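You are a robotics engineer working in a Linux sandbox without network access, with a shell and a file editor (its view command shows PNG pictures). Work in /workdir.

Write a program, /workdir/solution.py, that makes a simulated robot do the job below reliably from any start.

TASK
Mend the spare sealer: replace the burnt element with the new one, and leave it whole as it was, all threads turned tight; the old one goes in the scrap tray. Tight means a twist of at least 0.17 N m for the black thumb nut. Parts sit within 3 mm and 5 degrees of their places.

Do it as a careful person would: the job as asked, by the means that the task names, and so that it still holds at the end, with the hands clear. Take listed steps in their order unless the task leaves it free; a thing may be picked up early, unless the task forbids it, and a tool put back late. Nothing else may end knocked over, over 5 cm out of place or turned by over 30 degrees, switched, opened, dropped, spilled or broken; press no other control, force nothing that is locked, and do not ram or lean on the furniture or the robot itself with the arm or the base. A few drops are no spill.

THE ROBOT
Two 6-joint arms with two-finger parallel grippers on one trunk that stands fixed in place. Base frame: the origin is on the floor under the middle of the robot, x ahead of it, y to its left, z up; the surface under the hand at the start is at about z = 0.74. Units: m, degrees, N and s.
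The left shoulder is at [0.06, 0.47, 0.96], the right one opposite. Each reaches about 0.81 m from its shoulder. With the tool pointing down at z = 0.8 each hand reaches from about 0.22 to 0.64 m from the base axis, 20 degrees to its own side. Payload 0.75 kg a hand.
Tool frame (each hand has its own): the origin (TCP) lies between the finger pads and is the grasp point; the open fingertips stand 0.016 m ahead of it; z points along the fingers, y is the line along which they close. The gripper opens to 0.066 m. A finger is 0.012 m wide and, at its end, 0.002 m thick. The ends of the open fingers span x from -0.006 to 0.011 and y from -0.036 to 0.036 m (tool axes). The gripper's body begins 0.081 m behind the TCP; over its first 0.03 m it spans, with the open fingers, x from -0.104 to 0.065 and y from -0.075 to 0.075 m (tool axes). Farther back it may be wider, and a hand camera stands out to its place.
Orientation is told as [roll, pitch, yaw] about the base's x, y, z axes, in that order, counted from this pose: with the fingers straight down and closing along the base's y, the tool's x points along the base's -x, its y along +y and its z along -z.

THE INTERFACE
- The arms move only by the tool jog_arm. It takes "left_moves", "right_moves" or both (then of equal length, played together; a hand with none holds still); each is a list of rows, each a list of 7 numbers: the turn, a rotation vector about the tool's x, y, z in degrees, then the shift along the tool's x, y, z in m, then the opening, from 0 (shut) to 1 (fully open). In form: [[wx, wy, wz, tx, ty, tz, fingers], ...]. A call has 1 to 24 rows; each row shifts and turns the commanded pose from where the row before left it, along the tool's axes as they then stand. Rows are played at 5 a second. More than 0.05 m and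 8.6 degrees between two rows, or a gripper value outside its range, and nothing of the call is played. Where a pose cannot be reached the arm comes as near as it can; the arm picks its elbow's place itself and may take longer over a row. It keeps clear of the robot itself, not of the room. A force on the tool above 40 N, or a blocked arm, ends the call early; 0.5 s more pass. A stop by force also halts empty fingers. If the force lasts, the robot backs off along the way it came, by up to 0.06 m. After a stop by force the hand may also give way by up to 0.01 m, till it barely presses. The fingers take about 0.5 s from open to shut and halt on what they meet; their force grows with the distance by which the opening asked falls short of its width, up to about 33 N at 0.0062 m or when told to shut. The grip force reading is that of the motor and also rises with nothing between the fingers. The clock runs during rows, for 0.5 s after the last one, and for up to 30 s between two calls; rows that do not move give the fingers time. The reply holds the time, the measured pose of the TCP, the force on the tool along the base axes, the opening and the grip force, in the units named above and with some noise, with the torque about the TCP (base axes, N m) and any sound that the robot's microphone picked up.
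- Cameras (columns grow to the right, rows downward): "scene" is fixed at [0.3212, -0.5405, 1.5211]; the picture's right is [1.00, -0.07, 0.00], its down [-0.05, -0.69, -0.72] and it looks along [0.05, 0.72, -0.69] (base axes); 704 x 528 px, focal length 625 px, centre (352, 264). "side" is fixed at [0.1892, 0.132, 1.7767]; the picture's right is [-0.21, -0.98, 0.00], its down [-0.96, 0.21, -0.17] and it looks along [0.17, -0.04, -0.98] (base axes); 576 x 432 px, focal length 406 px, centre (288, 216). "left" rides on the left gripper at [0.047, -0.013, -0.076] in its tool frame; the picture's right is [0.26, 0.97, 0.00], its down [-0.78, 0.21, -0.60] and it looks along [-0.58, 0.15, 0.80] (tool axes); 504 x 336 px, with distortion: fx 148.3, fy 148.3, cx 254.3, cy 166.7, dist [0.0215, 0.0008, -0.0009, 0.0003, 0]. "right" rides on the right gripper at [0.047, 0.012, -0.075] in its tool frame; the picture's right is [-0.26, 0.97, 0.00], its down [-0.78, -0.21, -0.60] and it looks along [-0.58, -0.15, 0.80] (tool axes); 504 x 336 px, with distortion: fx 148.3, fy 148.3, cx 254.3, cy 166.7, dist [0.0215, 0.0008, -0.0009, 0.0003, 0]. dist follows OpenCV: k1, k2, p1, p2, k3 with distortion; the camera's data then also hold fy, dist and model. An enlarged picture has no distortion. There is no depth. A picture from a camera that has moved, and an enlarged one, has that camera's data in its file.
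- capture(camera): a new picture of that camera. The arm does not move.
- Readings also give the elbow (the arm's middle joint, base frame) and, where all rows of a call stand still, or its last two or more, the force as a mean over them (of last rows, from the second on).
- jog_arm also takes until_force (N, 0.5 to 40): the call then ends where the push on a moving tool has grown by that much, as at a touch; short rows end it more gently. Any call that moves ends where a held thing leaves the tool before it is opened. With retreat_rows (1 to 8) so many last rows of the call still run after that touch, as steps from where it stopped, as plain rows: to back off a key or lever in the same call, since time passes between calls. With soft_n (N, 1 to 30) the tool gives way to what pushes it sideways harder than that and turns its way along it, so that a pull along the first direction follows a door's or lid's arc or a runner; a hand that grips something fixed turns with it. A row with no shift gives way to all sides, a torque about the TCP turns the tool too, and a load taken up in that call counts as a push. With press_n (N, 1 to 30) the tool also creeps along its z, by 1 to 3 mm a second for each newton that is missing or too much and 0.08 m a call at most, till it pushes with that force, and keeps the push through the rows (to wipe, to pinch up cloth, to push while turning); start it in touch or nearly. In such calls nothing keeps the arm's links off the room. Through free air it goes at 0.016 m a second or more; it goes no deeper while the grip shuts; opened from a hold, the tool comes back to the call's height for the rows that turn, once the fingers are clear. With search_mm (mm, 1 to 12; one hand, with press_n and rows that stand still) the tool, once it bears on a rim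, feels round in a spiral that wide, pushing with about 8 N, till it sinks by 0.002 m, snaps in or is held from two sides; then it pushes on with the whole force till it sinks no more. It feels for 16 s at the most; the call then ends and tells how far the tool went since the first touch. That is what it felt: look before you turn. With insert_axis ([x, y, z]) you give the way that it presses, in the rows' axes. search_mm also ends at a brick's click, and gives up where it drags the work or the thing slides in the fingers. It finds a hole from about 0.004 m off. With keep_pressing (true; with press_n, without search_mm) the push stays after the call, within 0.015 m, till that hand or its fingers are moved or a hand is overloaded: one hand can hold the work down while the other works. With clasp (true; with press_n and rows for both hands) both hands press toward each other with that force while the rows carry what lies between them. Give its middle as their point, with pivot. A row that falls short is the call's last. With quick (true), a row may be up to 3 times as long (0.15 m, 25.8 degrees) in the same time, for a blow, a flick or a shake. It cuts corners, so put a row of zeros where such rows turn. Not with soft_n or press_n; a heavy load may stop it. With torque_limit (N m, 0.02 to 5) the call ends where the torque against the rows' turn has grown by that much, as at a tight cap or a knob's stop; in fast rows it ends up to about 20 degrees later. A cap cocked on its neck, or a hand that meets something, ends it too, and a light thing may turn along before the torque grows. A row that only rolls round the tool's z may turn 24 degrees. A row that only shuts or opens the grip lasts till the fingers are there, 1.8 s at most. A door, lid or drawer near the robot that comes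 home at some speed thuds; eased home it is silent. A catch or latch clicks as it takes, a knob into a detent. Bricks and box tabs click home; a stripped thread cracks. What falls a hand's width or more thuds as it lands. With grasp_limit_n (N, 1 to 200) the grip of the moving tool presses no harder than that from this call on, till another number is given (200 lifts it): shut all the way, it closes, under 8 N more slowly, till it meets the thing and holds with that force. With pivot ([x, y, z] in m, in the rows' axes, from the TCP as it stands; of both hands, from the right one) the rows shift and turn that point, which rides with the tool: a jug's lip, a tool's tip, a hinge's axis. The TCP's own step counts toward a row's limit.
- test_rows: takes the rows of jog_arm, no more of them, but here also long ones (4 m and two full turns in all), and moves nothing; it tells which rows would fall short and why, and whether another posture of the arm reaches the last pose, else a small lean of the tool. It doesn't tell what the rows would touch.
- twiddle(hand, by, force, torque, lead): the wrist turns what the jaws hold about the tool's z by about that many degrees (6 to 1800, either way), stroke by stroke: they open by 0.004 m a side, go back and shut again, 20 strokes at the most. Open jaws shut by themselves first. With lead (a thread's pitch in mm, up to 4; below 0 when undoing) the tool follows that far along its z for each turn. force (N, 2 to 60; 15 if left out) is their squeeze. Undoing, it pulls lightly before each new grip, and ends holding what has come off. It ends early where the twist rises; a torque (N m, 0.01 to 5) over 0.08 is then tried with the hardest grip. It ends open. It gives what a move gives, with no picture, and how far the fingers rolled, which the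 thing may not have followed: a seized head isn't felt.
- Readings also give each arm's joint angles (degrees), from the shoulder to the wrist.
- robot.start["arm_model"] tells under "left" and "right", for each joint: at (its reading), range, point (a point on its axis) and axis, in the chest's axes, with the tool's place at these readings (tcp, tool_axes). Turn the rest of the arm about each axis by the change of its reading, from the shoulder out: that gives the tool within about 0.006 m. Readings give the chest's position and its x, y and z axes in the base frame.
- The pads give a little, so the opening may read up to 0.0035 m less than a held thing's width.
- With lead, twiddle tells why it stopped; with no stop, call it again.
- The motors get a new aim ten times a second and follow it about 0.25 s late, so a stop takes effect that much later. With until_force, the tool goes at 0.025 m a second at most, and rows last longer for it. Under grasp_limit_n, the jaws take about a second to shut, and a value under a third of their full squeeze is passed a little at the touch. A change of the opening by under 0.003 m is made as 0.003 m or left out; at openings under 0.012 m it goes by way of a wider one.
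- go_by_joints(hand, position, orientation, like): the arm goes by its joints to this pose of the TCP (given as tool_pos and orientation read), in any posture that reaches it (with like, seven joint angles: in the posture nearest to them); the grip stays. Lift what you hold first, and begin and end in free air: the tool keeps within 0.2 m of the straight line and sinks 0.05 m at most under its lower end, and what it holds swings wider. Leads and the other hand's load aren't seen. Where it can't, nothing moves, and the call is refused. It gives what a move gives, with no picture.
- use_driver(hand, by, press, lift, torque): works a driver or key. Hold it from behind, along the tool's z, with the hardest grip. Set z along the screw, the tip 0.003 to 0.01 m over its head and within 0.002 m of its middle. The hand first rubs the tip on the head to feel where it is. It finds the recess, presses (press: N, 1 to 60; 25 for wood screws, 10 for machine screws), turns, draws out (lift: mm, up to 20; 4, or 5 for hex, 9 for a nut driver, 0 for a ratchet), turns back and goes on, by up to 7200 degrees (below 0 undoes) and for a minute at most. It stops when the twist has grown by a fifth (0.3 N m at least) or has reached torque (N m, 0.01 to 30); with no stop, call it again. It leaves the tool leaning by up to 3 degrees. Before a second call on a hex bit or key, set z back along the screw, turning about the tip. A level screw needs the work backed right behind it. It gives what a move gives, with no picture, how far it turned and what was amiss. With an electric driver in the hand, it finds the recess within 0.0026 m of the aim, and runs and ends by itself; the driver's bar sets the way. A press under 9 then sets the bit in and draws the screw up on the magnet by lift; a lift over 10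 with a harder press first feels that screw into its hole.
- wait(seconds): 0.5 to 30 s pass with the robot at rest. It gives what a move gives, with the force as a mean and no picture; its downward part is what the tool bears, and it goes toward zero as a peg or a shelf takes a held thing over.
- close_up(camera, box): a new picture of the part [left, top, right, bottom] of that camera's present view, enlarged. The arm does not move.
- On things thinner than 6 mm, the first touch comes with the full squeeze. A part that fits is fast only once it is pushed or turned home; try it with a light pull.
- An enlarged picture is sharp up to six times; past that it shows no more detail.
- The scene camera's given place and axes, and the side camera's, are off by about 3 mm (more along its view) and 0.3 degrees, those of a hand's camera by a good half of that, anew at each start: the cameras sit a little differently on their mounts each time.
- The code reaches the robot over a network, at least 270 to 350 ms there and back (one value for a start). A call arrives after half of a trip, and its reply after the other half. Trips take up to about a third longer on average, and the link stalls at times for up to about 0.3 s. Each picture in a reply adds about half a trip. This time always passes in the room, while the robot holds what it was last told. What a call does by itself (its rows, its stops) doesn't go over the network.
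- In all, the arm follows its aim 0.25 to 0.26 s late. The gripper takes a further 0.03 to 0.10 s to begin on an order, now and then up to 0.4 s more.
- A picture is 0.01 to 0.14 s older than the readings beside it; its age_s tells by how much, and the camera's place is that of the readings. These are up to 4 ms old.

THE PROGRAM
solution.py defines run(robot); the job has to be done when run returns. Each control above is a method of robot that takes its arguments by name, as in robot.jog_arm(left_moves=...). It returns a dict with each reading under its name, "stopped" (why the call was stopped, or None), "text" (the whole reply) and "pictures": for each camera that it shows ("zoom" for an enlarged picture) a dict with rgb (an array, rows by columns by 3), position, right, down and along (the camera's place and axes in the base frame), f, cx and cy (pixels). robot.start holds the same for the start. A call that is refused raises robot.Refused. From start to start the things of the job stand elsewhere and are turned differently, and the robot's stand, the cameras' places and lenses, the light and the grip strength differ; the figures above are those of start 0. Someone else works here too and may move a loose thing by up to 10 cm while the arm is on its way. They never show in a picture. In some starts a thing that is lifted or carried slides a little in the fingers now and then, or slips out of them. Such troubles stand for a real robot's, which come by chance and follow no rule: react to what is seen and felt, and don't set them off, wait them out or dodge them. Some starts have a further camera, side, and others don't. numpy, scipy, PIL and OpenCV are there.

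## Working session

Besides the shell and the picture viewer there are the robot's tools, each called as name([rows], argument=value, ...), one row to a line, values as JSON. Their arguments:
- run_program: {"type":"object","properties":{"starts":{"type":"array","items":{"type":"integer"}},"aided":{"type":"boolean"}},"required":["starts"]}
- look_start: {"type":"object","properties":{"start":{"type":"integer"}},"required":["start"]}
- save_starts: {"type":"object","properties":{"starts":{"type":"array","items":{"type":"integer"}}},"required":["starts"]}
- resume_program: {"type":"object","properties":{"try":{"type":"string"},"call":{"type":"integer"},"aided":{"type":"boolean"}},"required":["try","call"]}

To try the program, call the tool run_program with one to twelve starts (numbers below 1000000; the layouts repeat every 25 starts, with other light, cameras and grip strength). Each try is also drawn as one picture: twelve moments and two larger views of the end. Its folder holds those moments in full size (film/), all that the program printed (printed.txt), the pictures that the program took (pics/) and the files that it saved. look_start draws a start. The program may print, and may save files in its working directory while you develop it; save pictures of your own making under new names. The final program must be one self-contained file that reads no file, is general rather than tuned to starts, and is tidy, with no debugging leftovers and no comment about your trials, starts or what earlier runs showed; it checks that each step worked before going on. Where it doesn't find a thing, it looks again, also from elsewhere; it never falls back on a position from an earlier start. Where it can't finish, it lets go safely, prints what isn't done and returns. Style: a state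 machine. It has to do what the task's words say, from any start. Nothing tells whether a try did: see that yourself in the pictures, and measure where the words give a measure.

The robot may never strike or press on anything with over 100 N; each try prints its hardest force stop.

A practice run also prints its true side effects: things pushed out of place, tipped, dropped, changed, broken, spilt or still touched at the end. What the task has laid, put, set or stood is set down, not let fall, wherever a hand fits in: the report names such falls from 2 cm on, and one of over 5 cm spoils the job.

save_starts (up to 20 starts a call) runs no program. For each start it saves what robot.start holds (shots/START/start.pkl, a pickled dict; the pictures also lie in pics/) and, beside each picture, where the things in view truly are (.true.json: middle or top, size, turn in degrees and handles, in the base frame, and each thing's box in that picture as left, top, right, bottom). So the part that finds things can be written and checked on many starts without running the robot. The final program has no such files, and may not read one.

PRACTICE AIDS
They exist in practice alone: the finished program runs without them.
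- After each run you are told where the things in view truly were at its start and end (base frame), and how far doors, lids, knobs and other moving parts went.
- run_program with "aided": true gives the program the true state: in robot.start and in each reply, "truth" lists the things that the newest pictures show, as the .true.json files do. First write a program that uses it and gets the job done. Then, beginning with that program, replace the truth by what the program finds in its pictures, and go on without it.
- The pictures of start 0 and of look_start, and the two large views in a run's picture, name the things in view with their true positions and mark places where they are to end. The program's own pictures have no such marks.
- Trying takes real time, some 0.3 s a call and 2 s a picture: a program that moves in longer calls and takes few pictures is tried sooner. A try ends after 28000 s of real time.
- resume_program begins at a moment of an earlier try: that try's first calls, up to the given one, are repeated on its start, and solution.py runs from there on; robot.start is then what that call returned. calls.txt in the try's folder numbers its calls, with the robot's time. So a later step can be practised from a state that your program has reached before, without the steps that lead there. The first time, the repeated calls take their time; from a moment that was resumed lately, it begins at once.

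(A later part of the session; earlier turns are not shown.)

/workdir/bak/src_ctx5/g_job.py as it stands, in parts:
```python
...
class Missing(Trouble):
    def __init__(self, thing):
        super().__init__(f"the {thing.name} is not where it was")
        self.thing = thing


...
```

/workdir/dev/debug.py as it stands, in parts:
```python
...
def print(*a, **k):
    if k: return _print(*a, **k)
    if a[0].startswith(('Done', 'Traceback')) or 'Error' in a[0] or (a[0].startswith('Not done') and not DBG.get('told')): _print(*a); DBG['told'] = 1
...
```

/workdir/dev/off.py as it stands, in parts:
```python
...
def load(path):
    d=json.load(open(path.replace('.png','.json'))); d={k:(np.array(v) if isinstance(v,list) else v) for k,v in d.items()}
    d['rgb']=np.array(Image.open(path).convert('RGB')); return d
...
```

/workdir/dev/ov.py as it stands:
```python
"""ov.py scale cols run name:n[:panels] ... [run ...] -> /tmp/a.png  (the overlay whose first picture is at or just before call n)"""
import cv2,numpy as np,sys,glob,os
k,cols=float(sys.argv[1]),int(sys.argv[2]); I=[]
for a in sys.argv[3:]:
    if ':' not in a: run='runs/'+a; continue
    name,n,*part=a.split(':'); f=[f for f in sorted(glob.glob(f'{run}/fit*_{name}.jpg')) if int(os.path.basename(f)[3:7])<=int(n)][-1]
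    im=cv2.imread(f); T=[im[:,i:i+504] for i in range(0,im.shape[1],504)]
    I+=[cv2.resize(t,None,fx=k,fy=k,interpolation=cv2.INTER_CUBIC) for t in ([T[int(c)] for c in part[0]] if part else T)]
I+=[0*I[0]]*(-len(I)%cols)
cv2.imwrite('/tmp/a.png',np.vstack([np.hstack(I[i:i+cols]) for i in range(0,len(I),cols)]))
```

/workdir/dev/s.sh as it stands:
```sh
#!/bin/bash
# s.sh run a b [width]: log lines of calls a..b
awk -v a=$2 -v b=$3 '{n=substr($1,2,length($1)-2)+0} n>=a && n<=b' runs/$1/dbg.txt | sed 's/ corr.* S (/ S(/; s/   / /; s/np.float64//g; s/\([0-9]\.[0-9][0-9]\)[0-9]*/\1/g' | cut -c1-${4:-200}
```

run_program(starts=[25,26,27,28,29,30,31,32,33,34,35,36], aided=true)

```text
start 25: the program ran to its end; ended at 1279 s after 902 calls; force stops 0; side effects: burnt strip was dropped, not set down; picture: runs/022_start25/film.png
truly, at the start (base frame, m): spare sealer middle [0.456, 0.127, 0.796], turned -93.0 degrees; new element middle [0.263, 0.07, 0.758], turned -90.0 degrees; jaw cover middle [0.454, 0.102, 0.802], turned -93.0 degrees; black thumb nut middle [0.46, 0.202, 0.814], turned -93.0 degrees; black thumb nut middle [0.448, 0.002, 0.814], turned -93.0 degrees; scrap tray top [0.568, 0.077, 0.744], turned -90.0 degrees; spare sealer arm middle [0.468, 0.328, 0.985], turned to 115.0 degrees (shut 0.0, open 115.0); strip rest middle [0.307, 0.07, 0.748], turned -90.0 degrees; folded red t-shirt middle [0.448, -0.2, 0.771], turned -88.0 degrees; folded grey t-shirt middle [0.445, -0.196, 0.75], turned -91.0 degrees; scrap tray middle [0.568, 0.077, 0.753], turned -90.0 degrees; sealer leaflet middle [0.755, 0.056, 0.873], turned -82.0 degrees
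truly, at the end (base frame, m): spare sealer middle [0.454, 0.128, 0.796], turned -94.0 degrees; new element middle [0.263, 0.07, 0.758], turned -90.0 degrees; jaw cover middle [0.346, 0.04, 0.761], turned -89.0 degrees; black thumb nut middle [0.305, 0.104, 0.752], turned -37.0 degrees; black thumb nut middle [0.301, 0.052, 0.752], turned -88.0 degrees; burnt element middle [0.513, 0.094, 0.747], turned -97.0 degrees; scrap tray top [0.568, 0.077, 0.744], turned -90.0 degrees; yellow t-shirt middle [0.37, -0.44, 0.77], its own corners (two of the hem, then the upper outer ends) [[0.293, -0.419, 0.742], [0.359, -0.468, 0.744], [0.359, -0.525, 0.741], [0.315, -0.351, 0.741]], the middle of its top edge [0.469, -0.464, 0.749], 17% lying open; spare sealer arm middle [0.468, 0.328, 0.985], turned to 115.0 degrees (shut 0.0, open 115.0)
truly, parts that move: spare sealer arm turns from 0 (shut) to 115 (open) degrees: 115 at the start, 115 to 115 on the way, 115 at the end
Not done: burnt element to the scrap tray

start 26: the program ran to its end; ended at 758 s after 406 calls; force stops 0; side effects: none; picture: runs/022_start26/film.png
truly, at the start (base frame, m): spare sealer middle [0.453, -0.01, 0.796], turned -98.0 degrees; new element middle [0.261, -0.065, 0.758], turned -98.0 degrees; jaw cover middle [0.449, -0.035, 0.802], turned -98.0 degrees; black thumb nut middle [0.463, 0.064, 0.814], turned -98.0 degrees; black thumb nut middle [0.436, -0.134, 0.814], turned -98.0 degrees; scrap tray top [0.562, -0.067, 0.744], turned -92.0 degrees; spare sealer arm middle [0.481, 0.189, 0.985], turned to 115.0 degrees (shut 0.0, open 115.0); strip rest middle [0.305, -0.071, 0.748], turned -98.0 degrees; folded red t-shirt middle [0.428, -0.337, 0.771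], turned -91.0 degrees; folded grey t-shirt middle [0.425, -0.334, 0.75], turned -94.0 degrees; scrap tray middle [0.562, -0.067, 0.753], turned -92.0 degrees; sealer leaflet middle [0.764, -0.056, 0.873], turned -95.0 degrees
truly, at the end (base frame, m): spare sealer middle [0.452, -0.011, 0.796], turned -98.0 degrees; new element middle [0.261, -0.065, 0.758], turned -98.0 degrees; jaw cover middle [0.449, -0.035, 0.802], turned -98.0 degrees; black thumb nut middle [0.463, 0.064, 0.816], turned 142.0 degrees; black thumb nut middle [0.297, -0.09, 0.752], turned -157.0 degrees; burnt element middle [0.449, -0.035, 0.802], turned -98.0 degrees; scrap tray top [0.562, -0.067, 0.744], turned -92.0 degrees; yellow t-shirt middle [0.339, -0.573, 0.77], its own corners (two of the hem, then the upper outer ends) [[0.262, -0.549, 0.742], [0.327, -0.601, 0.744], [0.323, -0.658, 0.741], [0.288, -0.482, 0.741]], the middle of its top edge [0.436, -0.602, 0.749], 17% lying open; folded red t-shirt middle [0.428, -0.337, 0.771], turned -91.0 degrees; folded grey t-shirt middle [0.425, -0.334, 0.75], turned -94.0 degrees; spare sealer arm middle [0.481, 0.188, 0.985], turned to 115.0 degrees (shut 0.0, open 115.0)
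truly, parts that move: spare sealer arm turns from 0 (shut) to 115 (open) degrees: 115 at the start, 115 to 115 on the way, 115 at the end
Not done: rear nut to the strip rest

start 27: the program ran to its end; ended at 1671 s after 907 calls; force stops 0; side effects: none; picture: runs/022_start27/film.png
truly, at the start (base frame, m): spare sealer middle [0.473, 0.087, 0.796], turned -86.0 degrees; new element middle [0.293, 0.042, 0.758], turned -71.0 degrees; jaw cover middle [0.475, 0.062, 0.802], turned -86.0 degrees; black thumb nut middle [0.469, 0.162, 0.814], turned -86.0 degrees; black thumb nut middle [0.481, -0.038, 0.814], turned -86.0 degrees; scrap tray top [0.584, 0.077, 0.744], turned -80.0 degrees; spare sealer arm middle [0.461, 0.287, 0.985], turned to 115.0 degrees (shut 0.0, open 115.0); strip rest middle [0.334, 0.056, 0.748], turned -71.0 degrees; folded red t-shirt middle [0.513, -0.216, 0.771], turned -78.0 degrees; folded grey t-shirt middle [0.51, -0.213, 0.75], turned -81.0 degrees; scrap tray middle [0.584, 0.077, 0.753], turned -80.0 degrees
truly, at the end (base frame, m): spare sealer middle [0.472, 0.088, 0.796], turned -86.0 degrees; new element middle [0.474, 0.062, 0.802], turned -86.0 degrees; jaw cover middle [0.475, 0.063, 0.802], turned -86.0 degrees; black thumb nut middle [0.467, 0.163, 0.814], turned 62.0 degrees; black thumb nut middle [0.481, -0.037, 0.814], turned -142.0 degrees; burnt element middle [0.592, 0.083, 0.746], turned -79.0 degrees; scrap tray top [0.584, 0.077, 0.744], turned -80.0 degrees; spare sealer arm middle [0.459, 0.288, 0.985], turned to 115.0 degrees (shut 0.0, open 115.0); yellow t-shirt middle [0.479, -0.466, 0.77], its own corners (two of the hem, then the upper outer ends) [[0.399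, -0.46, 0.742], [0.473, -0.496, 0.744], [0.482, -0.552, 0.741], [0.408, -0.388, 0.741]], the middle of its top edge [0.58, -0.472, 0.749], 17% lying open
truly, parts that move: spare sealer arm turns from 0 (shut) to 115 (open) degrees: 115 at the start, 115 to 115 on the way, 115 at the end
Done: the new element is in, the cover is on, both nuts are tight and the old element is in the tray.

start 28: the program ran to its end; ended at 1617 s after 816 calls; force stops 0; side effects: none; picture: runs/022_start28/film.png
truly, at the start (base frame, m): spare sealer middle [0.465, 0.076, 0.796], turned -72.0 degrees; new element middle [0.281, 0.03, 0.758], turned -77.0 degrees; jaw cover middle [0.472, 0.052, 0.802], turned -72.0 degrees; black thumb nut middle [0.442, 0.147, 0.814], turned -72.0 degrees; black thumb nut middle [0.503, -0.043, 0.814], turned -72.0 degrees; scrap tray top [0.577, 0.073, 0.744], turned -78.0 degrees; spare sealer arm middle [0.404, 0.267, 0.985], turned to 115.0 degrees (shut 0.0, open 115.0); strip rest middle [0.323, 0.04, 0.748], turned -77.0 degrees; folded red t-shirt middle [0.516, -0.223, 0.771], turned -76.0 degrees; folded grey t-shirt middle [0.513, -0.22, 0.75], turned -79.0 degrees; scrap tray middle [0.577, 0.073, 0.753], turned -78.0 degrees
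truly, at the end (base frame, m): spare sealer middle [0.464, 0.076, 0.796], turned -73.0 degrees; new element middle [0.471, 0.051, 0.802], turned -73.0 degrees; jaw cover middle [0.471, 0.052, 0.802], turned -73.0 degrees; black thumb nut middle [0.441, 0.147, 0.814], turned -61.0 degrees; black thumb nut middle [0.501, -0.044, 0.814], turned 161.0 degrees; burnt element middle [0.588, 0.082, 0.746], turned -76.0 degrees; scrap tray top [0.577, 0.073, 0.744], turned -78.0 degrees; spare sealer arm middle [0.404, 0.267, 0.985], turned to 115.0 degrees (shut 0.0, open 115.0); yellow t-shirt middle [0.491, -0.474, 0.77], its own corners (two of the hem, then the upper outer ends) [[0.41, -0.47, 0.742], [0.486, -0.504, 0.744], [0.497, -0.56, 0.741], [0.418, -0.398, 0.741]], the middle of its top edge [0.592, -0.477, 0.749], 17% lying open
truly, parts that move: spare sealer arm turns from 0 (shut) to 115 (open) degrees: 115 at the start, 115 to 115 on the way, 115 at the end
Done: the new element is in, the cover is on, both nuts are tight and the old element is in the tray.

start 29: the program ran to its end; ended at 1750 s after 944 calls; force stops 0; side effects: none; picture: runs/022_start29/film.png
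truly, at the start (base frame, m): spare sealer middle [0.476, -0.076, 0.796], turned -80.0 degrees; new element middle [0.297, -0.095, 0.758], turned -89.0 degrees; jaw cover middle [0.48, -0.1, 0.802], turned -80.0 degrees; black thumb nut middle [0.463, -0.002, 0.814], turned -80.0 degrees; black thumb nut middle [0.497, -0.199, 0.814], turned -80.0 degrees; burnt element middle [0.48, -0.1, 0.802], turned -80.0 degrees; scrap tray top [0.593, -0.093, 0.744], turned -87.0 degrees; spare sealer arm middle [0.441, 0.122, 0.985], turned to 115.0 degrees (shut 0.0, open 115.0); strip rest middle [0.341, -0.095, 0.748], turned -89.0 degrees; folded red t-shirt middle [0.486, -0.375, 0.771], turned -86.0 degrees; scrap tray middle [0.593, -0.093, 0.753], turned -87.0 degrees; folded grey t-shirt middle [0.483, -0.372, 0.75], turned -88.0 degrees
truly, at the end (base frame, m): spare sealer middle [0.469, -0.078, 0.796], turned -82.0 degrees; new element middle [0.472, -0.102, 0.802], turned -82.0 degrees; jaw cover middle [0.472, -0.103, 0.802], turned -82.0 degrees; black thumb nut middle [0.458, -0.004, 0.814], turned 64.0 degrees; black thumb nut middle [0.486, -0.202, 0.814], turned -61.0 degrees; burnt element middle [0.6, -0.1, 0.746], turned -86.0 degrees; scrap tray top [0.591, -0.093, 0.744], turned -87.0 degrees; yellow t-shirt middle [0.419, -0.618, 0.77], its own corners (two of the hem, then the upper outer ends) [[0.341, -0.602, 0.742], [0.41, -0.647, 0.744], [0.412, -0.704, 0.741], [0.36, -0.532, 0.741]], the middle of its top edge [0.519, -0.638, 0.749], 17% lying open; folded red t-shirt middle [0.486, -0.375, 0.771], turned -86.0 degrees; folded grey t-shirt middle [0.483, -0.372, 0.75], turned -88.0 degrees
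truly, parts that move: spare sealer arm turns from 0 (shut) to 115 (open) degrees: 115 at the start, 115 to 115 on the way, 115 at the end
Done: the new element is in, the cover is on, both nuts are tight and the old element is in the tray.

start 30: the program ran to its end; ended at 1606 s after 841 calls; force stops 0; side effects: none; picture: runs/022_start30/film.png
truly, at the start (base frame, m): spare sealer middle [0.47, 0.082, 0.796], turned -91.0 degrees; new element middle [0.293, -0.013, 0.758], turned -84.0 degrees; jaw cover middle [0.47, 0.057, 0.802], turned -91.0 degrees; black thumb nut middle [0.471, 0.157, 0.814], turned -91.0 degrees; black thumb nut middle [0.469, -0.043, 0.814], turned -91.0 degrees; scrap tray top [0.589, 0.031, 0.744], turned -88.0 degrees; spare sealer arm middle [0.472, 0.283, 0.985], turned to 115.0 degrees (shut 0.0, open 115.0); strip rest middle [0.337, -0.008, 0.748], turned -84.0 degrees; folded red t-shirt middle [0.476, -0.249, 0.771], turned -87.0 degrees; scrap tray middle [0.589, 0.031, 0.753], turned -88.0 degrees; folded grey t-shirt middle [0.473, -0.245, 0.75], turned -89.0 degrees
truly, at the end (base frame, m): spare sealer middle [0.468, 0.083, 0.796], turned -91.0 degrees; new element middle [0.468, 0.058, 0.802], turned -91.0 degrees; jaw cover middle [0.467, 0.059, 0.802], turned -91.0 degrees; black thumb nut middle [0.469, 0.158, 0.814], turned -156.0 degrees; black thumb nut middle [0.467, -0.042, 0.814], turned -133.0 degrees; burnt element middle [0.598, 0.041, 0.746], turned -89.0 degrees; scrap tray top [0.589, 0.031, 0.744], turned -88.0 degrees; yellow t-shirt middle [0.405, -0.491, 0.77], its own corners (two of the hem, then the upper outer ends) [[0.327, -0.472, 0.742], [0.395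, -0.519, 0.744], [0.396, -0.577, 0.741], [0.347, -0.403, 0.741]], the middle of its top edge [0.504, -0.512, 0.749], 17% lying open; spare sealer arm middle [0.47, 0.284, 0.985], turned to 115.0 degrees (shut 0.0, open 115.0); folded red t-shirt middle [0.476, -0.249, 0.771], turned -87.0 degrees; folded grey t-shirt middle [0.473, -0.245, 0.75], turned -89.0 degrees
truly, parts that move: spare sealer arm turns from 0 (shut) to 115 (open) degrees: 115 at the start, 115 to 115 on the way, 115 at the end
Done: the new element is in, the cover is on, both nuts are tight and the old element is in the tray.

start 31: the program ran to its end; ended at 583 s after 294 calls; force stops 0; side effects: none; picture: runs/022_start31/film.png
truly, at the start (base frame, m): spare sealer middle [0.481, -0.058, 0.796], turned -102.0 degrees; new element middle [0.284, -0.048, 0.758], turned -100.0 degrees; jaw cover middle [0.476, -0.082, 0.802], turned -102.0 degrees; black thumb nut middle [0.497, 0.015, 0.814], turned -102.0 degrees; black thumb nut middle [0.454, -0.18, 0.814], turned -102.0 degrees; scrap tray top [0.57, -0.123, 0.744], turned -99.0 degrees; spare sealer arm middle [0.524, 0.138, 0.985], turned to 115.0 degrees (shut 0.0, open 115.0); folded red t-shirt middle [0.406, -0.376, 0.771], turned -98.0 degrees; folded grey t-shirt middle [0.404, -0.372, 0.75], turned -100.0 degrees; strip rest middle [0.327, -0.056, 0.748], turned -100.0 degrees; sealer leaflet middle [0.703, -0.25, 0.873], turned -99.0 degrees; scrap tray middle [0.57, -0.123, 0.753], turned -99.0 degrees; yellow t-shirt middle [0.29, -0.6, 0.77], its own corners (two of the hem, then the upper outer ends) [[0.217, -0.567, 0.742], [0.275, -0.626, 0.744], [0.265, -0.683, 0.741], [0.25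, -0.503, 0.741]], the middle of its top edge [0.383, -0.64, 0.749], 17% lying open
truly, at the end (base frame, m): spare sealer middle [0.481, -0.058, 0.796], turned -102.0 degrees; new element middle [0.284, -0.048, 0.758], turned -100.0 degrees; jaw cover middle [0.476, -0.082, 0.802], turned -102.0 degrees; black thumb nut middle [0.497, 0.015, 0.814], turned -102.0 degrees; black thumb nut middle [0.319, -0.075, 0.752], turned -61.0 degrees; burnt element middle [0.476, -0.082, 0.802], turned -102.0 degrees; scrap tray top [0.57, -0.123, 0.744], turned -99.0 degrees; yellow t-shirt middle [0.29, -0.6, 0.77], its own corners (two of the hem, then the upper outer ends) [[0.217, -0.567, 0.742], [0.275, -0.626, 0.744], [0.265, -0.683, 0.741], [0.25, -0.503, 0.741]], the middle of its top edge [0.383, -0.64, 0.749], 17% lying open; folded red t-shirt middle [0.406, -0.376, 0.771], turned -98.0 degrees; folded grey t-shirt middle [0.404, -0.372, 0.75], turned -100.0 degrees
truly, parts that move: spare sealer arm turns from 0 (shut) to 115 (open) degrees: 115 at the start, 115 to 115 on the way, 115 at the end
Not done: rear nut to the strip rest

start 32: the program ran to its end; ended at 1681 s after 838 calls; force stops 0; side effects: none; picture: runs/022_start32/film.png
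truly, at the start (base frame, m): spare sealer middle [0.468, 0.073, 0.796], turned -89.0 degrees; new element middle [0.304, 0.101, 0.758], turned -92.0 degrees; jaw cover middle [0.468, 0.048, 0.802], turned -89.0 degrees; black thumb nut middle [0.467, 0.148, 0.814], turned -89.0 degrees; black thumb nut middle [0.47, -0.052, 0.814], turned -89.0 degrees; scrap tray top [0.586, 0.046, 0.744], turned -91.0 degrees; spare sealer arm middle [0.465, 0.274, 0.985], turned to 115.0 degrees (shut 0.0, open 115.0); strip rest middle [0.348, 0.099, 0.748], turned -92.0 degrees; folded red t-shirt middle [0.461, -0.229, 0.771], turned -89.0 degrees; scrap tray middle [0.586, 0.046, 0.753], turned -91.0 degrees; folded grey t-shirt middle [0.458, -0.226, 0.75], turned -92.0 degrees
truly, at the end (base frame, m): spare sealer middle [0.467, 0.073, 0.796], turned -90.0 degrees; new element middle [0.466, 0.048, 0.802], turned -90.0 degrees; jaw cover middle [0.466, 0.048, 0.802], turned -90.0 degrees; black thumb nut middle [0.466, 0.148, 0.814], turned -91.0 degrees; black thumb nut middle [0.468, -0.052, 0.814], turned -21.0 degrees; burnt element middle [0.595, 0.043, 0.746], turned -91.0 degrees; scrap tray top [0.585, 0.046, 0.744], turned -90.0 degrees; yellow t-shirt middle [0.379, -0.468, 0.77], its own corners (two of the hem, then the upper outer ends) [[0.302, -0.446, 0.742], [0.368, -0.496, 0.744], [0.366, -0.553, 0.741], [0.325, -0.378, 0.741]], the middle of its top edge [0.477, -0.493, 0.749], 17% lying open; spare sealer arm middle [0.465, 0.274, 0.985], turned to 115.0 degrees (shut 0.0, open 115.0); folded red t-shirt middle [0.461, -0.229, 0.771], turned -89.0 degrees
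truly, parts that move: spare sealer arm turns from 0 (shut) to 115 (open) degrees: 115 at the start, 115 to 115 on the way, 115 at the end
Done: the new element is in, the cover is on, both nuts are tight and the old element is in the tray.

start 33: the program ran to its end; ended at 556 s after 349 calls; force stops 0; side effects: none; picture: runs/022_start33/film.png
truly, at the start (base frame, m): spare sealer middle [0.429, 0.115, 0.796], turned -78.0 degrees; new element middle [0.267, 0.06, 0.758], turned -81.0 degrees; jaw cover middle [0.434, 0.09, 0.802], turned -78.0 degrees; black thumb nut middle [0.414, 0.188, 0.814], turned -78.0 degrees; black thumb nut middle [0.454, -0.007, 0.814], turned -78.0 degrees; scrap tray top [0.549, 0.117, 0.744], turned -77.0 degrees; spare sealer arm middle [0.388, 0.312, 0.985], turned to 115.0 degrees (shut 0.0, open 115.0); strip rest middle [0.31, 0.066, 0.748], turned -81.0 degrees; folded red t-shirt middle [0.494, -0.18, 0.771], turned -75.0 degrees; folded grey t-shirt middle [0.491, -0.177, 0.75], turned -78.0 degrees; scrap tray middle [0.549, 0.117, 0.753], turned -77.0 degrees; sealer leaflet middle [0.715, 0.176, 0.873], turned -73.0 degrees
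truly, at the end (base frame, m): spare sealer middle [0.427, 0.115, 0.796], turned -78.0 degrees; new element middle [0.267, 0.06, 0.758], turned -81.0 degrees; jaw cover middle [0.433, 0.091, 0.802], turned -78.0 degrees; black thumb nut middle [0.411, 0.188, 0.814], turned -78.0 degrees; black thumb nut middle [0.454, -0.007, 0.814], turned -78.0 degrees; scrap tray top [0.549, 0.117, 0.744], turned -77.0 degrees; spare sealer arm middle [0.385, 0.311, 0.985], turned to 115.0 degrees (shut 0.0, open 115.0); yellow t-shirt middle [0.473, -0.432, 0.77], its own corners (two of the hem, then the upper outer ends) [[0.393, -0.429, 0.742], [0.469, -0.462, 0.744], [0.481, -0.518, 0.741], [0.399, -0.358, 0.741]], the middle of its top edge [0.575, -0.433, 0.749], 17% lying open
truly, parts that move: spare sealer arm turns from 0 (shut) to 115 (open) degrees: 115 at the start, 115 to 115 on the way, 115 at the end
Not done: front nut to the strip rest

start 34: the program ran to its end; ended at 1657 s after 848 calls; force stops 0; side effects: none; picture: runs/022_start34/film.png
truly, at the start (base frame, m): spare sealer middle [0.48, 0.148, 0.796], turned -79.0 degrees; new element middle [0.305, 0.113, 0.758], turned -69.0 degrees; jaw cover middle [0.485, 0.124, 0.802], turned -79.0 degrees; black thumb nut middle [0.466, 0.222, 0.814], turned -79.0 degrees; black thumb nut middle [0.505, 0.026, 0.814], turned -79.0 degrees; scrap tray top [0.592, 0.149, 0.744], turned -76.0 degrees; spare sealer arm middle [0.441, 0.345, 0.985], turned to 115.0 degrees (shut 0.0, open 115.0); strip rest middle [0.346, 0.129, 0.748], turned -69.0 degrees; folded red t-shirt middle [0.542, -0.149, 0.771], turned -74.0 degrees; folded grey t-shirt middle [0.538, -0.146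, 0.75], turned -77.0 degrees; scrap tray middle [0.592, 0.149, 0.753], turned -76.0 degrees; yellow t-shirt middle [0.524, -0.4, 0.77], its own corners (two of the hem, then the upper outer ends) [[0.444, -0.399, 0.742], [0.521, -0.43, 0.744], [0.534, -0.486, 0.741], [0.449, -0.327, 0.741]], the middle of its top edge [0.626, -0.4, 0.749], 17% lying open
truly, at the end (base frame, m): spare sealer middle [0.477, 0.149, 0.796], turned -79.0 degrees; new element middle [0.482, 0.125, 0.802], turned -79.0 degrees; jaw cover middle [0.483, 0.124, 0.802], turned -79.0 degrees; black thumb nut middle [0.464, 0.222, 0.814], turned -23.0 degrees; black thumb nut middle [0.5, 0.026, 0.814], turned 118.0 degrees; burnt element middle [0.594, 0.157, 0.746], turned -74.0 degrees; scrap tray top [0.589, 0.148, 0.744], turned -75.0 degrees; spare sealer arm middle [0.441, 0.346, 0.985], turned to 115.0 degrees (shut 0.0, open 115.0); yellow t-shirt middle [0.524, -0.4, 0.77], its own corners (two of the hem, then the upper outer ends) [[0.444, -0.399, 0.742], [0.521, -0.43, 0.744], [0.534, -0.486, 0.741], [0.449, -0.327, 0.741]], the middle of its top edge [0.626, -0.4, 0.749], 17% lying open
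truly, parts that move: spare sealer arm turns from 0 (shut) to 115 (open) degrees: 115 at the start, 115 to 115 on the way, 115 at the end
Done: the new element is in, the cover is on, both nuts are tight and the old element is in the tray.

start 35: the program ran to its end; ended at 909 s after 522 calls; force stops 7, the hardest at 40 N; side effects: spare sealer arm is still touched; burnt strip was dropped, not set down; picture: runs/022_start35/film.png
truly, at the start (base frame, m): spare sealer middle [0.464, 0.118, 0.796], turned -75.0 degrees; new element middle [0.277, 0.149, 0.758], turned -88.0 degrees; jaw cover middle [0.471, 0.094, 0.802], turned -75.0 degrees; black thumb nut middle [0.445, 0.191, 0.814], turned -75.0 degrees; black thumb nut middle [0.497, -0.002, 0.814], turned -75.0 degrees; scrap tray top [0.585, 0.123, 0.744], turned -76.0 degrees; spare sealer arm middle [0.412, 0.312, 0.985], turned to 115.0 degrees (shut 0.0, open 115.0); strip rest middle [0.321, 0.151, 0.748], turned -88.0 degrees; folded red t-shirt middle [0.534, -0.175, 0.771], turned -75.0 degrees; folded grey t-shirt middle [0.53, -0.172, 0.75], turned -77.0 degrees; scrap tray middle [0.585, 0.123, 0.753], turned -76.0 degrees
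truly, at the end (base frame, m): spare sealer middle [0.458, 0.134, 0.789], turned -74.0 degrees; new element middle [0.277, 0.149, 0.758], turned -88.0 degrees; jaw cover middle [0.358, 0.136, 0.761], turned -87.0 degrees; black thumb nut middle [0.315, 0.185, 0.752], turned -29.0 degrees; black thumb nut middle [0.317, 0.13, 0.752], turned -3.0 degrees; burnt element middle [0.429, 0.111, 0.747], turned -70.0 degrees; scrap tray top [0.596, 0.12, 0.744], turned -77.0 degrees; spare sealer arm middle [0.228, 0.278, 0.841], turned to 114.8 degrees (shut 0.0, open 115.0); yellow t-shirt middle [0.515, -0.426, 0.77], its own corners (two of the hem, then the upper outer ends) [[0.435, -0.425, 0.742], [0.511, -0.456, 0.744], [0.524, -0.512, 0.741], [0.44, -0.353, 0.741]], the middle of its top edge [0.617, -0.426, 0.749], 17% lying open
truly, parts that move: spare sealer arm turns from 0 (shut) to 115 (open) degrees: 115 at the start, 114.8 to 115 on the way, 114.8 at the end
Not done: burnt element to the sealer

start 36: the program ran to its end; ended at 1712 s after 922 calls; force stops 0; side effects: none; picture: runs/022_start36/film.png
truly, at the start (base frame, m): spare sealer middle [0.467, -0.069, 0.796], turned -91.0 degrees; new element middle [0.288, -0.046, 0.758], turned -97.0 degrees; jaw cover middle [0.467, -0.094, 0.802], turned -91.0 degrees; black thumb nut middle [0.468, 0.006, 0.814], turned -91.0 degrees; black thumb nut middle [0.465, -0.194, 0.814], turned -91.0 degrees; burnt element middle [0.467, -0.094, 0.802], turned -91.0 degrees; scrap tray top [0.589, -0.103, 0.744], turned -94.0 degrees; spare sealer arm middle [0.471, 0.132, 0.985], turned to 115.0 degrees (shut 0.0, open 115.0); folded red t-shirt middle [0.446, -0.369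, 0.771], turned -93.0 degrees; folded grey t-shirt middle [0.443, -0.365, 0.75], turned -96.0 degrees; strip rest middle [0.332, -0.051, 0.748], turned -97.0 degrees; scrap tray middle [0.589, -0.103, 0.753], turned -94.0 degrees; yellow t-shirt middle [0.348, -0.602, 0.77], its own corners (two of the hem, then the upper outer ends) [[0.273, -0.575, 0.742], [0.335, -0.629, 0.744], [0.33, -0.686, 0.741], [0.3, -0.509, 0.741]], the middle of its top edge [0.444, -0.634, 0.749], 17% lying open
truly, at the end (base frame, m): spare sealer middle [0.465, -0.07, 0.796], turned -92.0 degrees; new element middle [0.465, -0.095, 0.802], turned -92.0 degrees; jaw cover middle [0.465, -0.095, 0.802], turned -92.0 degrees; black thumb nut middle [0.467, 0.005, 0.814], turned 61.0 degrees; black thumb nut middle [0.461, -0.195, 0.814], turned -98.0 degrees; burnt element middle [0.594, -0.109, 0.746], turned -92.0 degrees; scrap tray top [0.589, -0.103, 0.744], turned -94.0 degrees; yellow t-shirt middle [0.348, -0.602, 0.77], its own corners (two of the hem, then the upper outer ends) [[0.273, -0.575, 0.742], [0.335, -0.629, 0.744], [0.33, -0.686, 0.741], [0.3, -0.509, 0.741]], the middle of its top edge [0.444, -0.634, 0.749], 17% lying open; folded red t-shirt middle [0.446, -0.369, 0.771], turned -93.0 degrees; folded grey t-shirt middle [0.443, -0.365, 0.75], turned -96.0 degrees
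truly, parts that move: spare sealer arm turns from 0 (shut) to 115 (open) degrees: 115 at the start, 115 to 115 on the way, 115 at the end
Done: the new element is in, the cover is on, both nuts are tight and the old element is in the tray.
```

```bash
cd /workdir && for n in 25 26 27 28 29 30 31 32 33 34 35 36; do echo "== $n: $(grep -E 'TROUBLE' runs/022_start$n/dbg.txt | sed 's/TROUBLE //; s/the commanded pose is now the measured one//; s/the //g; s/is not where it was/?/' | cut -c1-110 | tr '\n' '|')"; done
```

```text
== 25: [336] left hand was stopped in row 8 (left hand): held thing left tool; |[387] left hand was stopped in row 4 (left hand): held thing left tool; |[435] burnt element is not to be found|[486] burnt element is not to be found|[537] burnt element is not to be found|[603] burnt element is not to be found|[669] burnt element is not to be found|[726] burnt element is not to be found|[783] burnt element is not to be found|[841] burnt element is not to be found|[899] burnt element is not to be found|
== 26: [167] sealer ?|[180] sealer ?|[193] sealer ?|[206] sealer ?|[219] sealer ?|[232] sealer ?|[245] sealer ?|[360] sealer ?|[377] sealer ?|[402] sealer ?|
== 27: 
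== 28: 
== 29: 
== 30: [663] front nut ?|
== 31: [173] sealer ?|[186] sealer ?|[199] sealer ?|[212] sealer ?|[225] sealer ?|[238] sealer ?|[251] sealer ?|[264] sealer ?|[277] sealer ?|[290] sealer ?|
== 32: 
== 33: [40] left hand's camera shows no sealer|[74] left hand's camera shows no sealer|[108] left hand's camera shows no sealer|[142] left hand's camera shows no sealer|[176] left hand's camera shows no sealer|[210] left hand's camera shows no sealer|[244] left hand's camera shows no sealer|[278] left hand's camera shows no sealer|[312] left hand's camera shows no sealer|[346] left hand's camera shows no sealer|
== 34: [343] left hand was stopped in row 3 (left hand): held thing left tool; |
== 35: [376] left hand was stopped in row 8 (left hand): force on tool passed its limit at 40 N (readings are from af|[378] left hand was stopped in row 3 (left hand): force on tool passed its limit at 40 N (readings are from af|[380] left hand was stopped in row 3 (left hand): force on tool passed its limit at 40 N (readings are from af|[382] left hand was stopped in row 3 (left hand): force on tool passed its limit at 40 N (readings are from af|[384] left hand was stopped in row 4 (left hand): force on tool passed its limit at 40 N (readings are from af|[386] left hand was stopped in row 3 (left hand): force on tool passed its limit at 40 N (readings are from af|[389] left hand was stopped in row 3 (left hand): force on tool passed its limit at 40 N (readings are from af|[392] sealer ?|[458] burnt element is not to be found|[519] burnt element is not to be found|
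== 36: [742] front nut ?|
```

View /workdir/runs/022_start35/film.png

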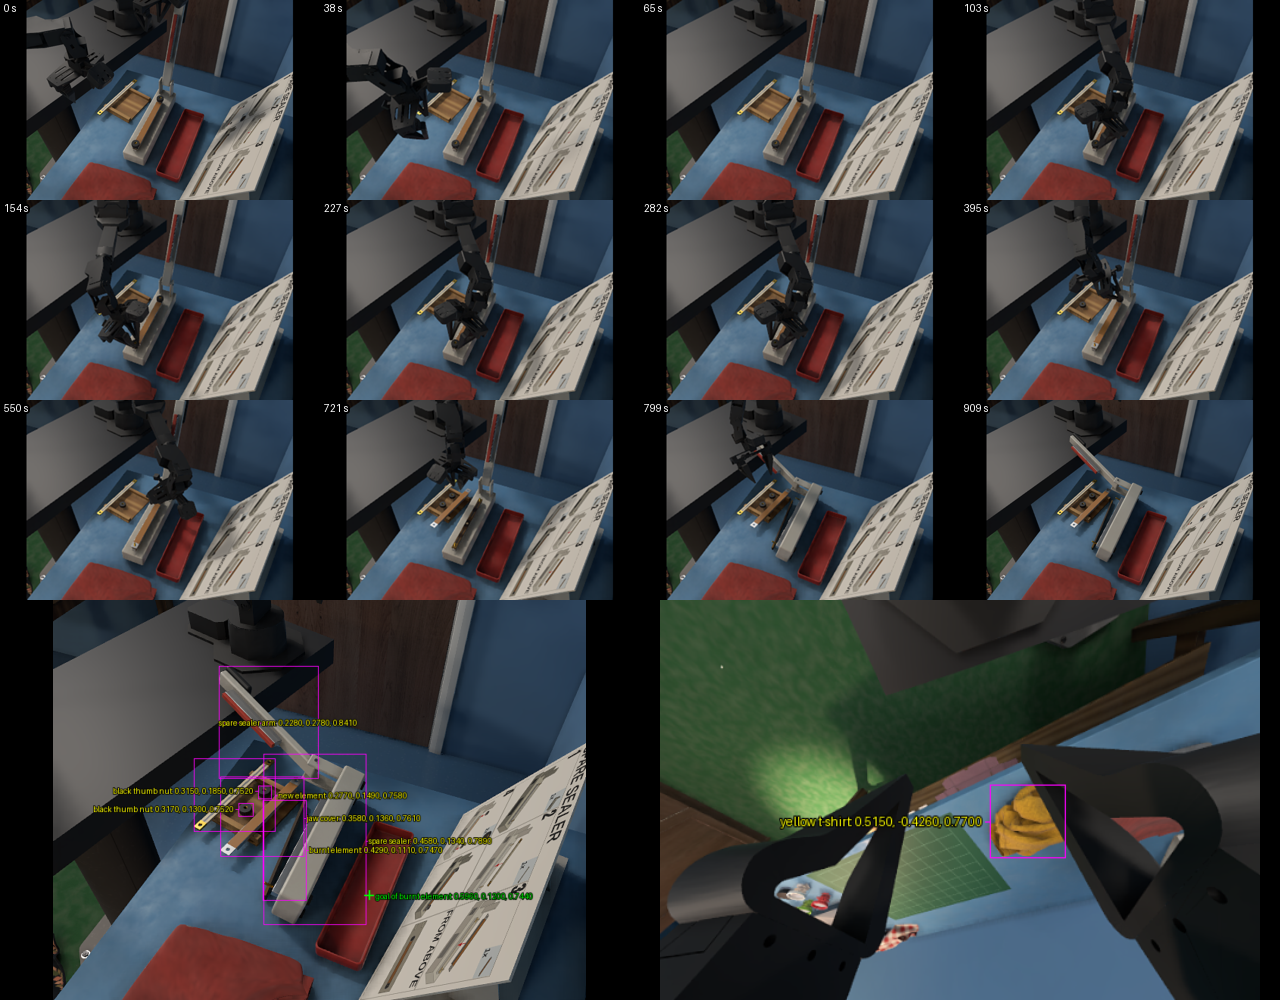

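```bash
cd /workdir && dev/s.sh 022_start35 352 393 170 | grep -v truth; cat dev/l.py; python dev/l.py runs/022_start35 362 392; ls runs/022_start35/fit03[5-9]*
```

```text
[353] see cover held True 0.94 182 n0/1 moved (-0.2 0.1 -0.5 -0.1 -0.1 -0.0) sd (0.1 0.1 0.3) onS (-69.5 -95.0 45.2)
[353] sight left True 0.83 82 S(467.2 96.0 -74.9)
[353] track strip rest True 0.08 2 moved (0.0 0.0 0.0) onS (-91.8 -128.8)
[360] sight left True 0.86 150 S(466.9 96.1 -74.9)
[360] see cover  True 0.92 253 n0/1 moved (-1.0 0.7 -0.3 -0.2 -0.1 0.4) sd (0.0 0.1 0.2) onS (-68.6 -95.9 15.7)
[360] STATE take [('burnt element', 'scrap tray')] t=721
[364] sight left True 0.93 177 S(466.7 95.9 -75.0)
[364] see burnt element  True 0.81 202 n0/15 moved (0.0 -0.3 -0.6 -0.5 0.4 -0.1) sd (0.1 0.1 0.3) onS (-0.0 0.3 59.4)
[369] sight left True 0.79 124 S(466.8 95.9 -74.9)
[369] see burnt element  True 0.79 193 n0/15 moved (0.2 -0.1 -0.7 -0.3 0.4 -0.1) sd (0.1 0.1 0.4) onS (-0.2 0.4 58.8)
[374] STATE set_down [('burnt element', 'scrap tray')] t=741
[375] !! stopped in row 8 (left hand): the force on the tool passed its limit at 40 N (the readings are from after the stop); the commanded pose is now the measured one [
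[376] TROUBLE the left hand was stopped in row 8 (left hand): the force on the tool passed its limit at 40 N (the readings are from after the stop); the commanded pose is
[376] STATE back_off [('burnt element', 'scrap tray')] t=747
[377] !! stopped in row 3 (left hand): the force on the tool passed its limit at 40 N (the readings are from after the stop); the commanded pose is now the measured one [
[378] TROUBLE the left hand was stopped in row 3 (left hand): the force on the tool passed its limit at 40 N (the readings are from after the stop); the commanded pose is
[378] STATE back_off [('burnt element', 'scrap tray')] t=749
[379] !! stopped in row 3 (left hand): the force on the tool passed its limit at 40 N (the readings are from after the stop); the commanded pose is now the measured one [
[380] TROUBLE the left hand was stopped in row 3 (left hand): the force on the tool passed its limit at 40 N (the readings are from after the stop); the commanded pose is
[380] STATE back_off [('burnt element', 'scrap tray')] t=752
[381] !! stopped in row 3 (left hand): the force on the tool passed its limit at 40 N (the readings are from after the stop); the commanded pose is now the measured one [
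[382] TROUBLE the left hand was stopped in row 3 (left hand): the force on the tool passed its limit at 40 N (the readings are from after the stop); the commanded pose is
[382] STATE back_off [('burnt element', 'sealer')] t=755
[383] !! stopped in row 4 (left hand): the force on the tool passed its limit at 40 N (the readings are from after the stop); the commanded pose is now the measured one [
[384] TROUBLE the left hand was stopped in row 4 (left hand): the force on the tool passed its limit at 40 N (the readings are from after the stop); the commanded pose is
[384] STATE back_off [('burnt element', 'sealer')] t=757
[385] !! stopped in row 3 (left hand): the force on the tool passed its limit at 40 N (the readings are from after the stop); the commanded pose is now the measured one [
[386] TROUBLE the left hand was stopped in row 3 (left hand): the force on the tool passed its limit at 40 N (the readings are from after the stop); the commanded pose is
[386] STATE back_off [('burnt element', 'sealer')] t=760
[387] STATE fit [('burnt element', 'sealer')] t=762
[388] !! stopped in row 3 (left hand): the force on the tool passed its limit at 40 N (the readings are from after the stop); the commanded pose is now the measured one [
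[389] TROUBLE the left hand was stopped in row 3 (left hand): the force on the tool passed its limit at 40 N (the readings are from after the stop); the commanded pose is
[389] STATE back_off [('burnt element', 'sealer')] t=764
[390] STATE fit [('burnt element', 'sealer')] t=766
[392] see burnt element held False 0.22 14 n12/18 moved (0.5 -0.3 6.0 0.1 10.2 0.2) sd (2.9 0.6 2.3) onS (15.9 -31.9 154.5)
[392] sight left False 0.03 2 S(466.8 95.9 -74.9)
[392] TROUBLE the sealer is not where it was
[392] STATE back_off [('burnt element', 'sealer')] t=769
import pickle,sys,numpy as np
np.set_printoptions(precision=1,suppress=True,linewidth=220)
run,a,b=sys.argv[1],int(sys.argv[2]),int(sys.argv[3])
log=pickle.load(open(run+'/log.pkl','rb'))[0]
hand=sys.argv[4] if len(sys.argv)>4 else None
for n,c,k,r in log:
    if a<=n<=b and c!='close_up':
        h=hand or k.get('hand') or ('left' if 'left_moves' in k else 'right')
        rows=k.get(h+'_moves',[])
        print(n,c,h[0],len(rows),f"op{rows[-1][6]*66:.0f}" if rows else '',{x:y for x,y in k.items() if not x.endswith('moves') and x not in('position','orientation','like')},'t',r['time_s'],np.array(r[h+'_tool_pos'])*1000,np.array(r[h+'_orientation']),'F',np.array(r[h+'_contact_force']),'T',r[h+'_wrist_torque'],'w',round(r[h+'_grip_width']*1000,1),r[h+'_grasp_force'],r['stopped'] or '')
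365 jog_arm l 4 op27 {} t 728.6 [458.3 126.3 844.2] [  1.3  -0.7 -75. ] F [ 1.  -2.1  3.8] T [0.18, 0.04, 0.07] w 26.3 0.0 
366 jog_arm l 3 op27 {} t 730.1 [458.8 126.1 825.3] [  1.3  -0.7 -75.1] F [ 1.4 -0.9  3. ] T [0.17, 0.09, 0.04] w 26.3 0.0 
370 jog_arm l 3 op27 {} t 733.5 [459.  125.1 819.1] [  0.9  -1.2 -75.3] F [-0.3 -0.2  3.3] T [0.14, 0.09, 0.09] w 26.3 0.1 
371 jog_arm l 5 op27 {} t 735.4 [459.  125.1 805.8] [  0.9  -1.2 -75.4] F [-0.2  2.2  3.3] T [0.08, 0.05, -0.08] w 26.3 0.1 
372 jog_arm l 2 op0 {} t 736.7 [458.7 125.2 804.5] [  1.2  -1.2 -75.4] F [-0.5  2.1  2.1] T [-0.12, 0.12, -0.06] w 12.0 32.4 
373 jog_arm l 10 op0 {} t 739.5 [452.9 128.8 807.5] [ -0.2   0.7 -75.4] F [  3.1  -3.9 -22.6] T [-0.16, -0.31, 0.01] w 12.0 32.7 
374 jog_arm l 5 op0 {} t 741.4 [443.2 136.6 810.5] [ -2.2   4.  -75.7] F [  2.9  -2.1 -32.7] T [-0.34, -0.27, -0.11] w 11.9 33.4 
375 jog_arm l 8 op0 {} t 745.7 [567.2 168.7 838.7] [ 10.1   6.4 -75. ] F [ -3.6   3.9 -12.1] T [-0.18, -0.01, 0.13] w 12.0 33.8 stopped in row 8 (left hand): the force on the tool passed its limit at 40 N (the readings are from after the stop); the commanded pose is now the measured one
376 go_by_joints l 0  {'hand': 'left'} t 746.8 [567.6 169.4 838.9] [ 10.1   6.4 -75.2] F [-10.3   7.4  -8.2] T [0.04, 0.11, -0.23] w 11.9 33.2 
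377 jog_arm l 4 op0 {} t 748.2 [564.1 168.9 838. ] [  8.5   6.8 -74.9] F [12.8 -7.7  2.3] T [0.05, 0.61, 0.0] w 11.9 33.3 stopped in row 3 (left hand): the force on the tool passed its limit at 40 N (the readings are from after the stop); the commanded pose is now the measured one
378 go_by_joints l 0  {'hand': 'left'} t 749.3 [564.  169.  838.1] [  8.1   6.8 -74.9] F [-23.5  16.8 -10.5] T [-0.1, -0.08, -0.08] w 11.9 33.1 
379 jog_arm l 5 op0 {} t 750.7 [561.5 168.2 835.4] [  6.7   7.2 -74.8] F [ 6.2 -4.7 -0.5] T [0.03, 0.28, -0.07] w 11.9 32.8 stopped in row 3 (left hand): the force on the tool passed its limit at 40 N (the readings are from after the stop); the commanded pose is now the measured one
380 go_by_joints l 0  {'hand': 'left'} t 752.0 [561.5 168.3 835.5] [  6.4   7.3 -74.8] F [-21.6  15.3 -10. ] T [0.01, -0.09, -0.02] w 11.9 32.9 
381 jog_arm l 5 op0 {} t 753.5 [558.9 167.3 835. ] [  5.1   7.4 -74.7] F [ 15.4 -11.1   4.4] T [0.05, 0.34, 0.1] w 11.9 32.8 stopped in row 3 (left hand): the force on the tool passed its limit at 40 N (the readings are from after the stop); the commanded pose is now the measured one
382 go_by_joints l 0  {'hand': 'left'} t 754.6 [558.6 167.3 835.3] [  4.8   7.6 -74.7] F [-25.   16.9 -10.6] T [-0.06, -0.29, -0.02] w 11.8 33.4 
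383 jog_arm l 5 op0 {} t 756.1 [556.4 166.1 835. ] [  3.6   7.8 -74.7] F [ 2.2 -1.6  0. ] T [-0.06, 0.18, -0.05] w 11.9 33.3 stopped in row 4 (left hand): the force on the tool passed its limit at 40 N (the readings are from after the stop); the commanded pose is now the measured one
384 go_by_joints l 0  {'hand': 'left'} t 757.2 [556.4 166.  835.1] [  3.3   8.1 -74.6] F [-25.   17.4 -10.4] T [-0.11, -0.31, 0.02] w 11.8 32.8 
385 jog_arm l 6 op0 {} t 758.7 [554.5 164.8 835.1] [  2.4   8.2 -74.8] F [ 17.8 -12.9   2. ] T [0.14, 0.2, 0.01] w 11.9 33.5 stopped in row 3 (left hand): the force on the tool passed its limit at 40 N (the readings are from after the stop); the commanded pose is now the measured one
386 go_by_joints l 0  {'hand': 'left'} t 759.8 [554.6 164.6 835.3] [  2.1   8.5 -74.7] F [-20.4  14.1  -9.3] T [-0.08, -0.28, 0.03] w 11.8 33.0 
387 jog_arm l 6 op0 {} t 761.9 [551.4 165.  835.6] [  0.8   9.2 -74.9] F [  1.6  -1.4 -18. ] T [0.11, -0.04, 0.08] w 11.8 33.3 
388 jog_arm l 7 op0 {} t 763.3 [538.5 156.6 833.6] [ -0.6   9.  -76. ] F [-18.6  11.8  -0.2] T [-0.13, -0.05, -0.22] w 11.4 33.8 stopped in row 3 (left hand): the force on the tool passed its limit at 40 N (the readings are from after the stop); the commanded pose is now the measured one
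389 go_by_joints l 0  {'hand': 'left'} t 764.4 [540.2 154.  848.4] [ -0.1   8.3 -76.3] F [-13.9  10.7  -1.3] T [0.13, -0.04, -0.35] w 10.8 32.8 
390 jog_arm l 6 op0 {} t 766.5 [537.8 148.3 860. ] [ -0.6   8.  -77.1] F [ 0.9 -2.7 -4.9] T [-0.09, -0.05, -0.15] w 10.6 33.2 
391 jog_arm l 7 op0 {} t 768.8 [432.1 100.7 894.1] [  2.2  -1.6 -75.2] F [ 12.1 -12.1  -1.3] T [0.1, 0.17, -0.11] w 2.9 33.1 
runs/022_start35/fit0352_cover.jpg
runs/022_start35/fit0352_sealer.jpg
runs/022_start35/fit0352_strip.jpg
runs/022_start35/fit0358_cover.jpg
runs/022_start35/fit0358_sealer.jpg
runs/022_start35/fit0362_burnt.jpg
runs/022_start35/fit0362_sealer.jpg
runs/022_start35/fit0367_burnt.jpg
runs/022_start35/fit0367_sealer.jpg
runs/022_start35/fit0392_burnt.jpg
runs/022_start35/fit0392_sealer.jpg
runs/022_start35/fit0396_sealer.jpg
```

```bash
cd /workdir && cat > dev/lifts.py <<'E'
import pickle,sys,glob,numpy as np
np.set_printoptions(precision=1,suppress=True,linewidth=220)
for run in sorted(glob.glob('runs/'+sys.argv[1])):
    log=pickle.load(open(run+'/log.pkl','rb'))[0]
    for (n,c,k,r),(n2,c2,k2,r2),(n0,c0,k0,r0) in zip(log[1:],log[2:],log):
        if c!='jog_arm' or c2!='jog_arm': continue
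        h='left' if 'left_moves' in k else 'right'
        if len(k[h+'_moves'])==2 and k[h+'_moves'][-1][6]==0 and r0[h+'_grip_width']>r[h+'_grip_width']+.005 and .008<r[h+'_grip_width']<.0205 and r[h+'_tool_pos'][2]>.785:
            p0,p,p2=[np.array(x[h+'_tool_pos'])*1000 for x in (r0,r,r2)]
            if r[h+'_grip_width']<.015: print(run[5:],n,h[0],'w',round(r[h+'_grip_width']*1000,1),np.array(r[h+'_orientation']),'shut',p-p0,'lift',p2-p,np.array(r2[h+'_orientation'])-r[h+'_orientation'],'F',np.array(r2[h+'_contact_force']),(r2['stopped'] or '')[:20])
E
python dev/lifts.py '02[12]_*'; python dev/ov.py 0.9 1 022_start35 burnt:362 burnt:367
```

```text
Traceback (most recent call last):
  File "/workdir/dev/lifts.py", line 8, in <module>
    if len(k[h+'_moves'])==2 and k[h+'_moves'][-1][6]==0 and r0[h+'_grip_width']>r[h+'_grip_width']+.005 and .008<r[h+'_grip_width']<.0205 and r[h+'_tool_pos'][2]>.785:
                                                             ~~^^^^^^^^^^^^^^^^^
KeyError: 'left_grip_width'
```

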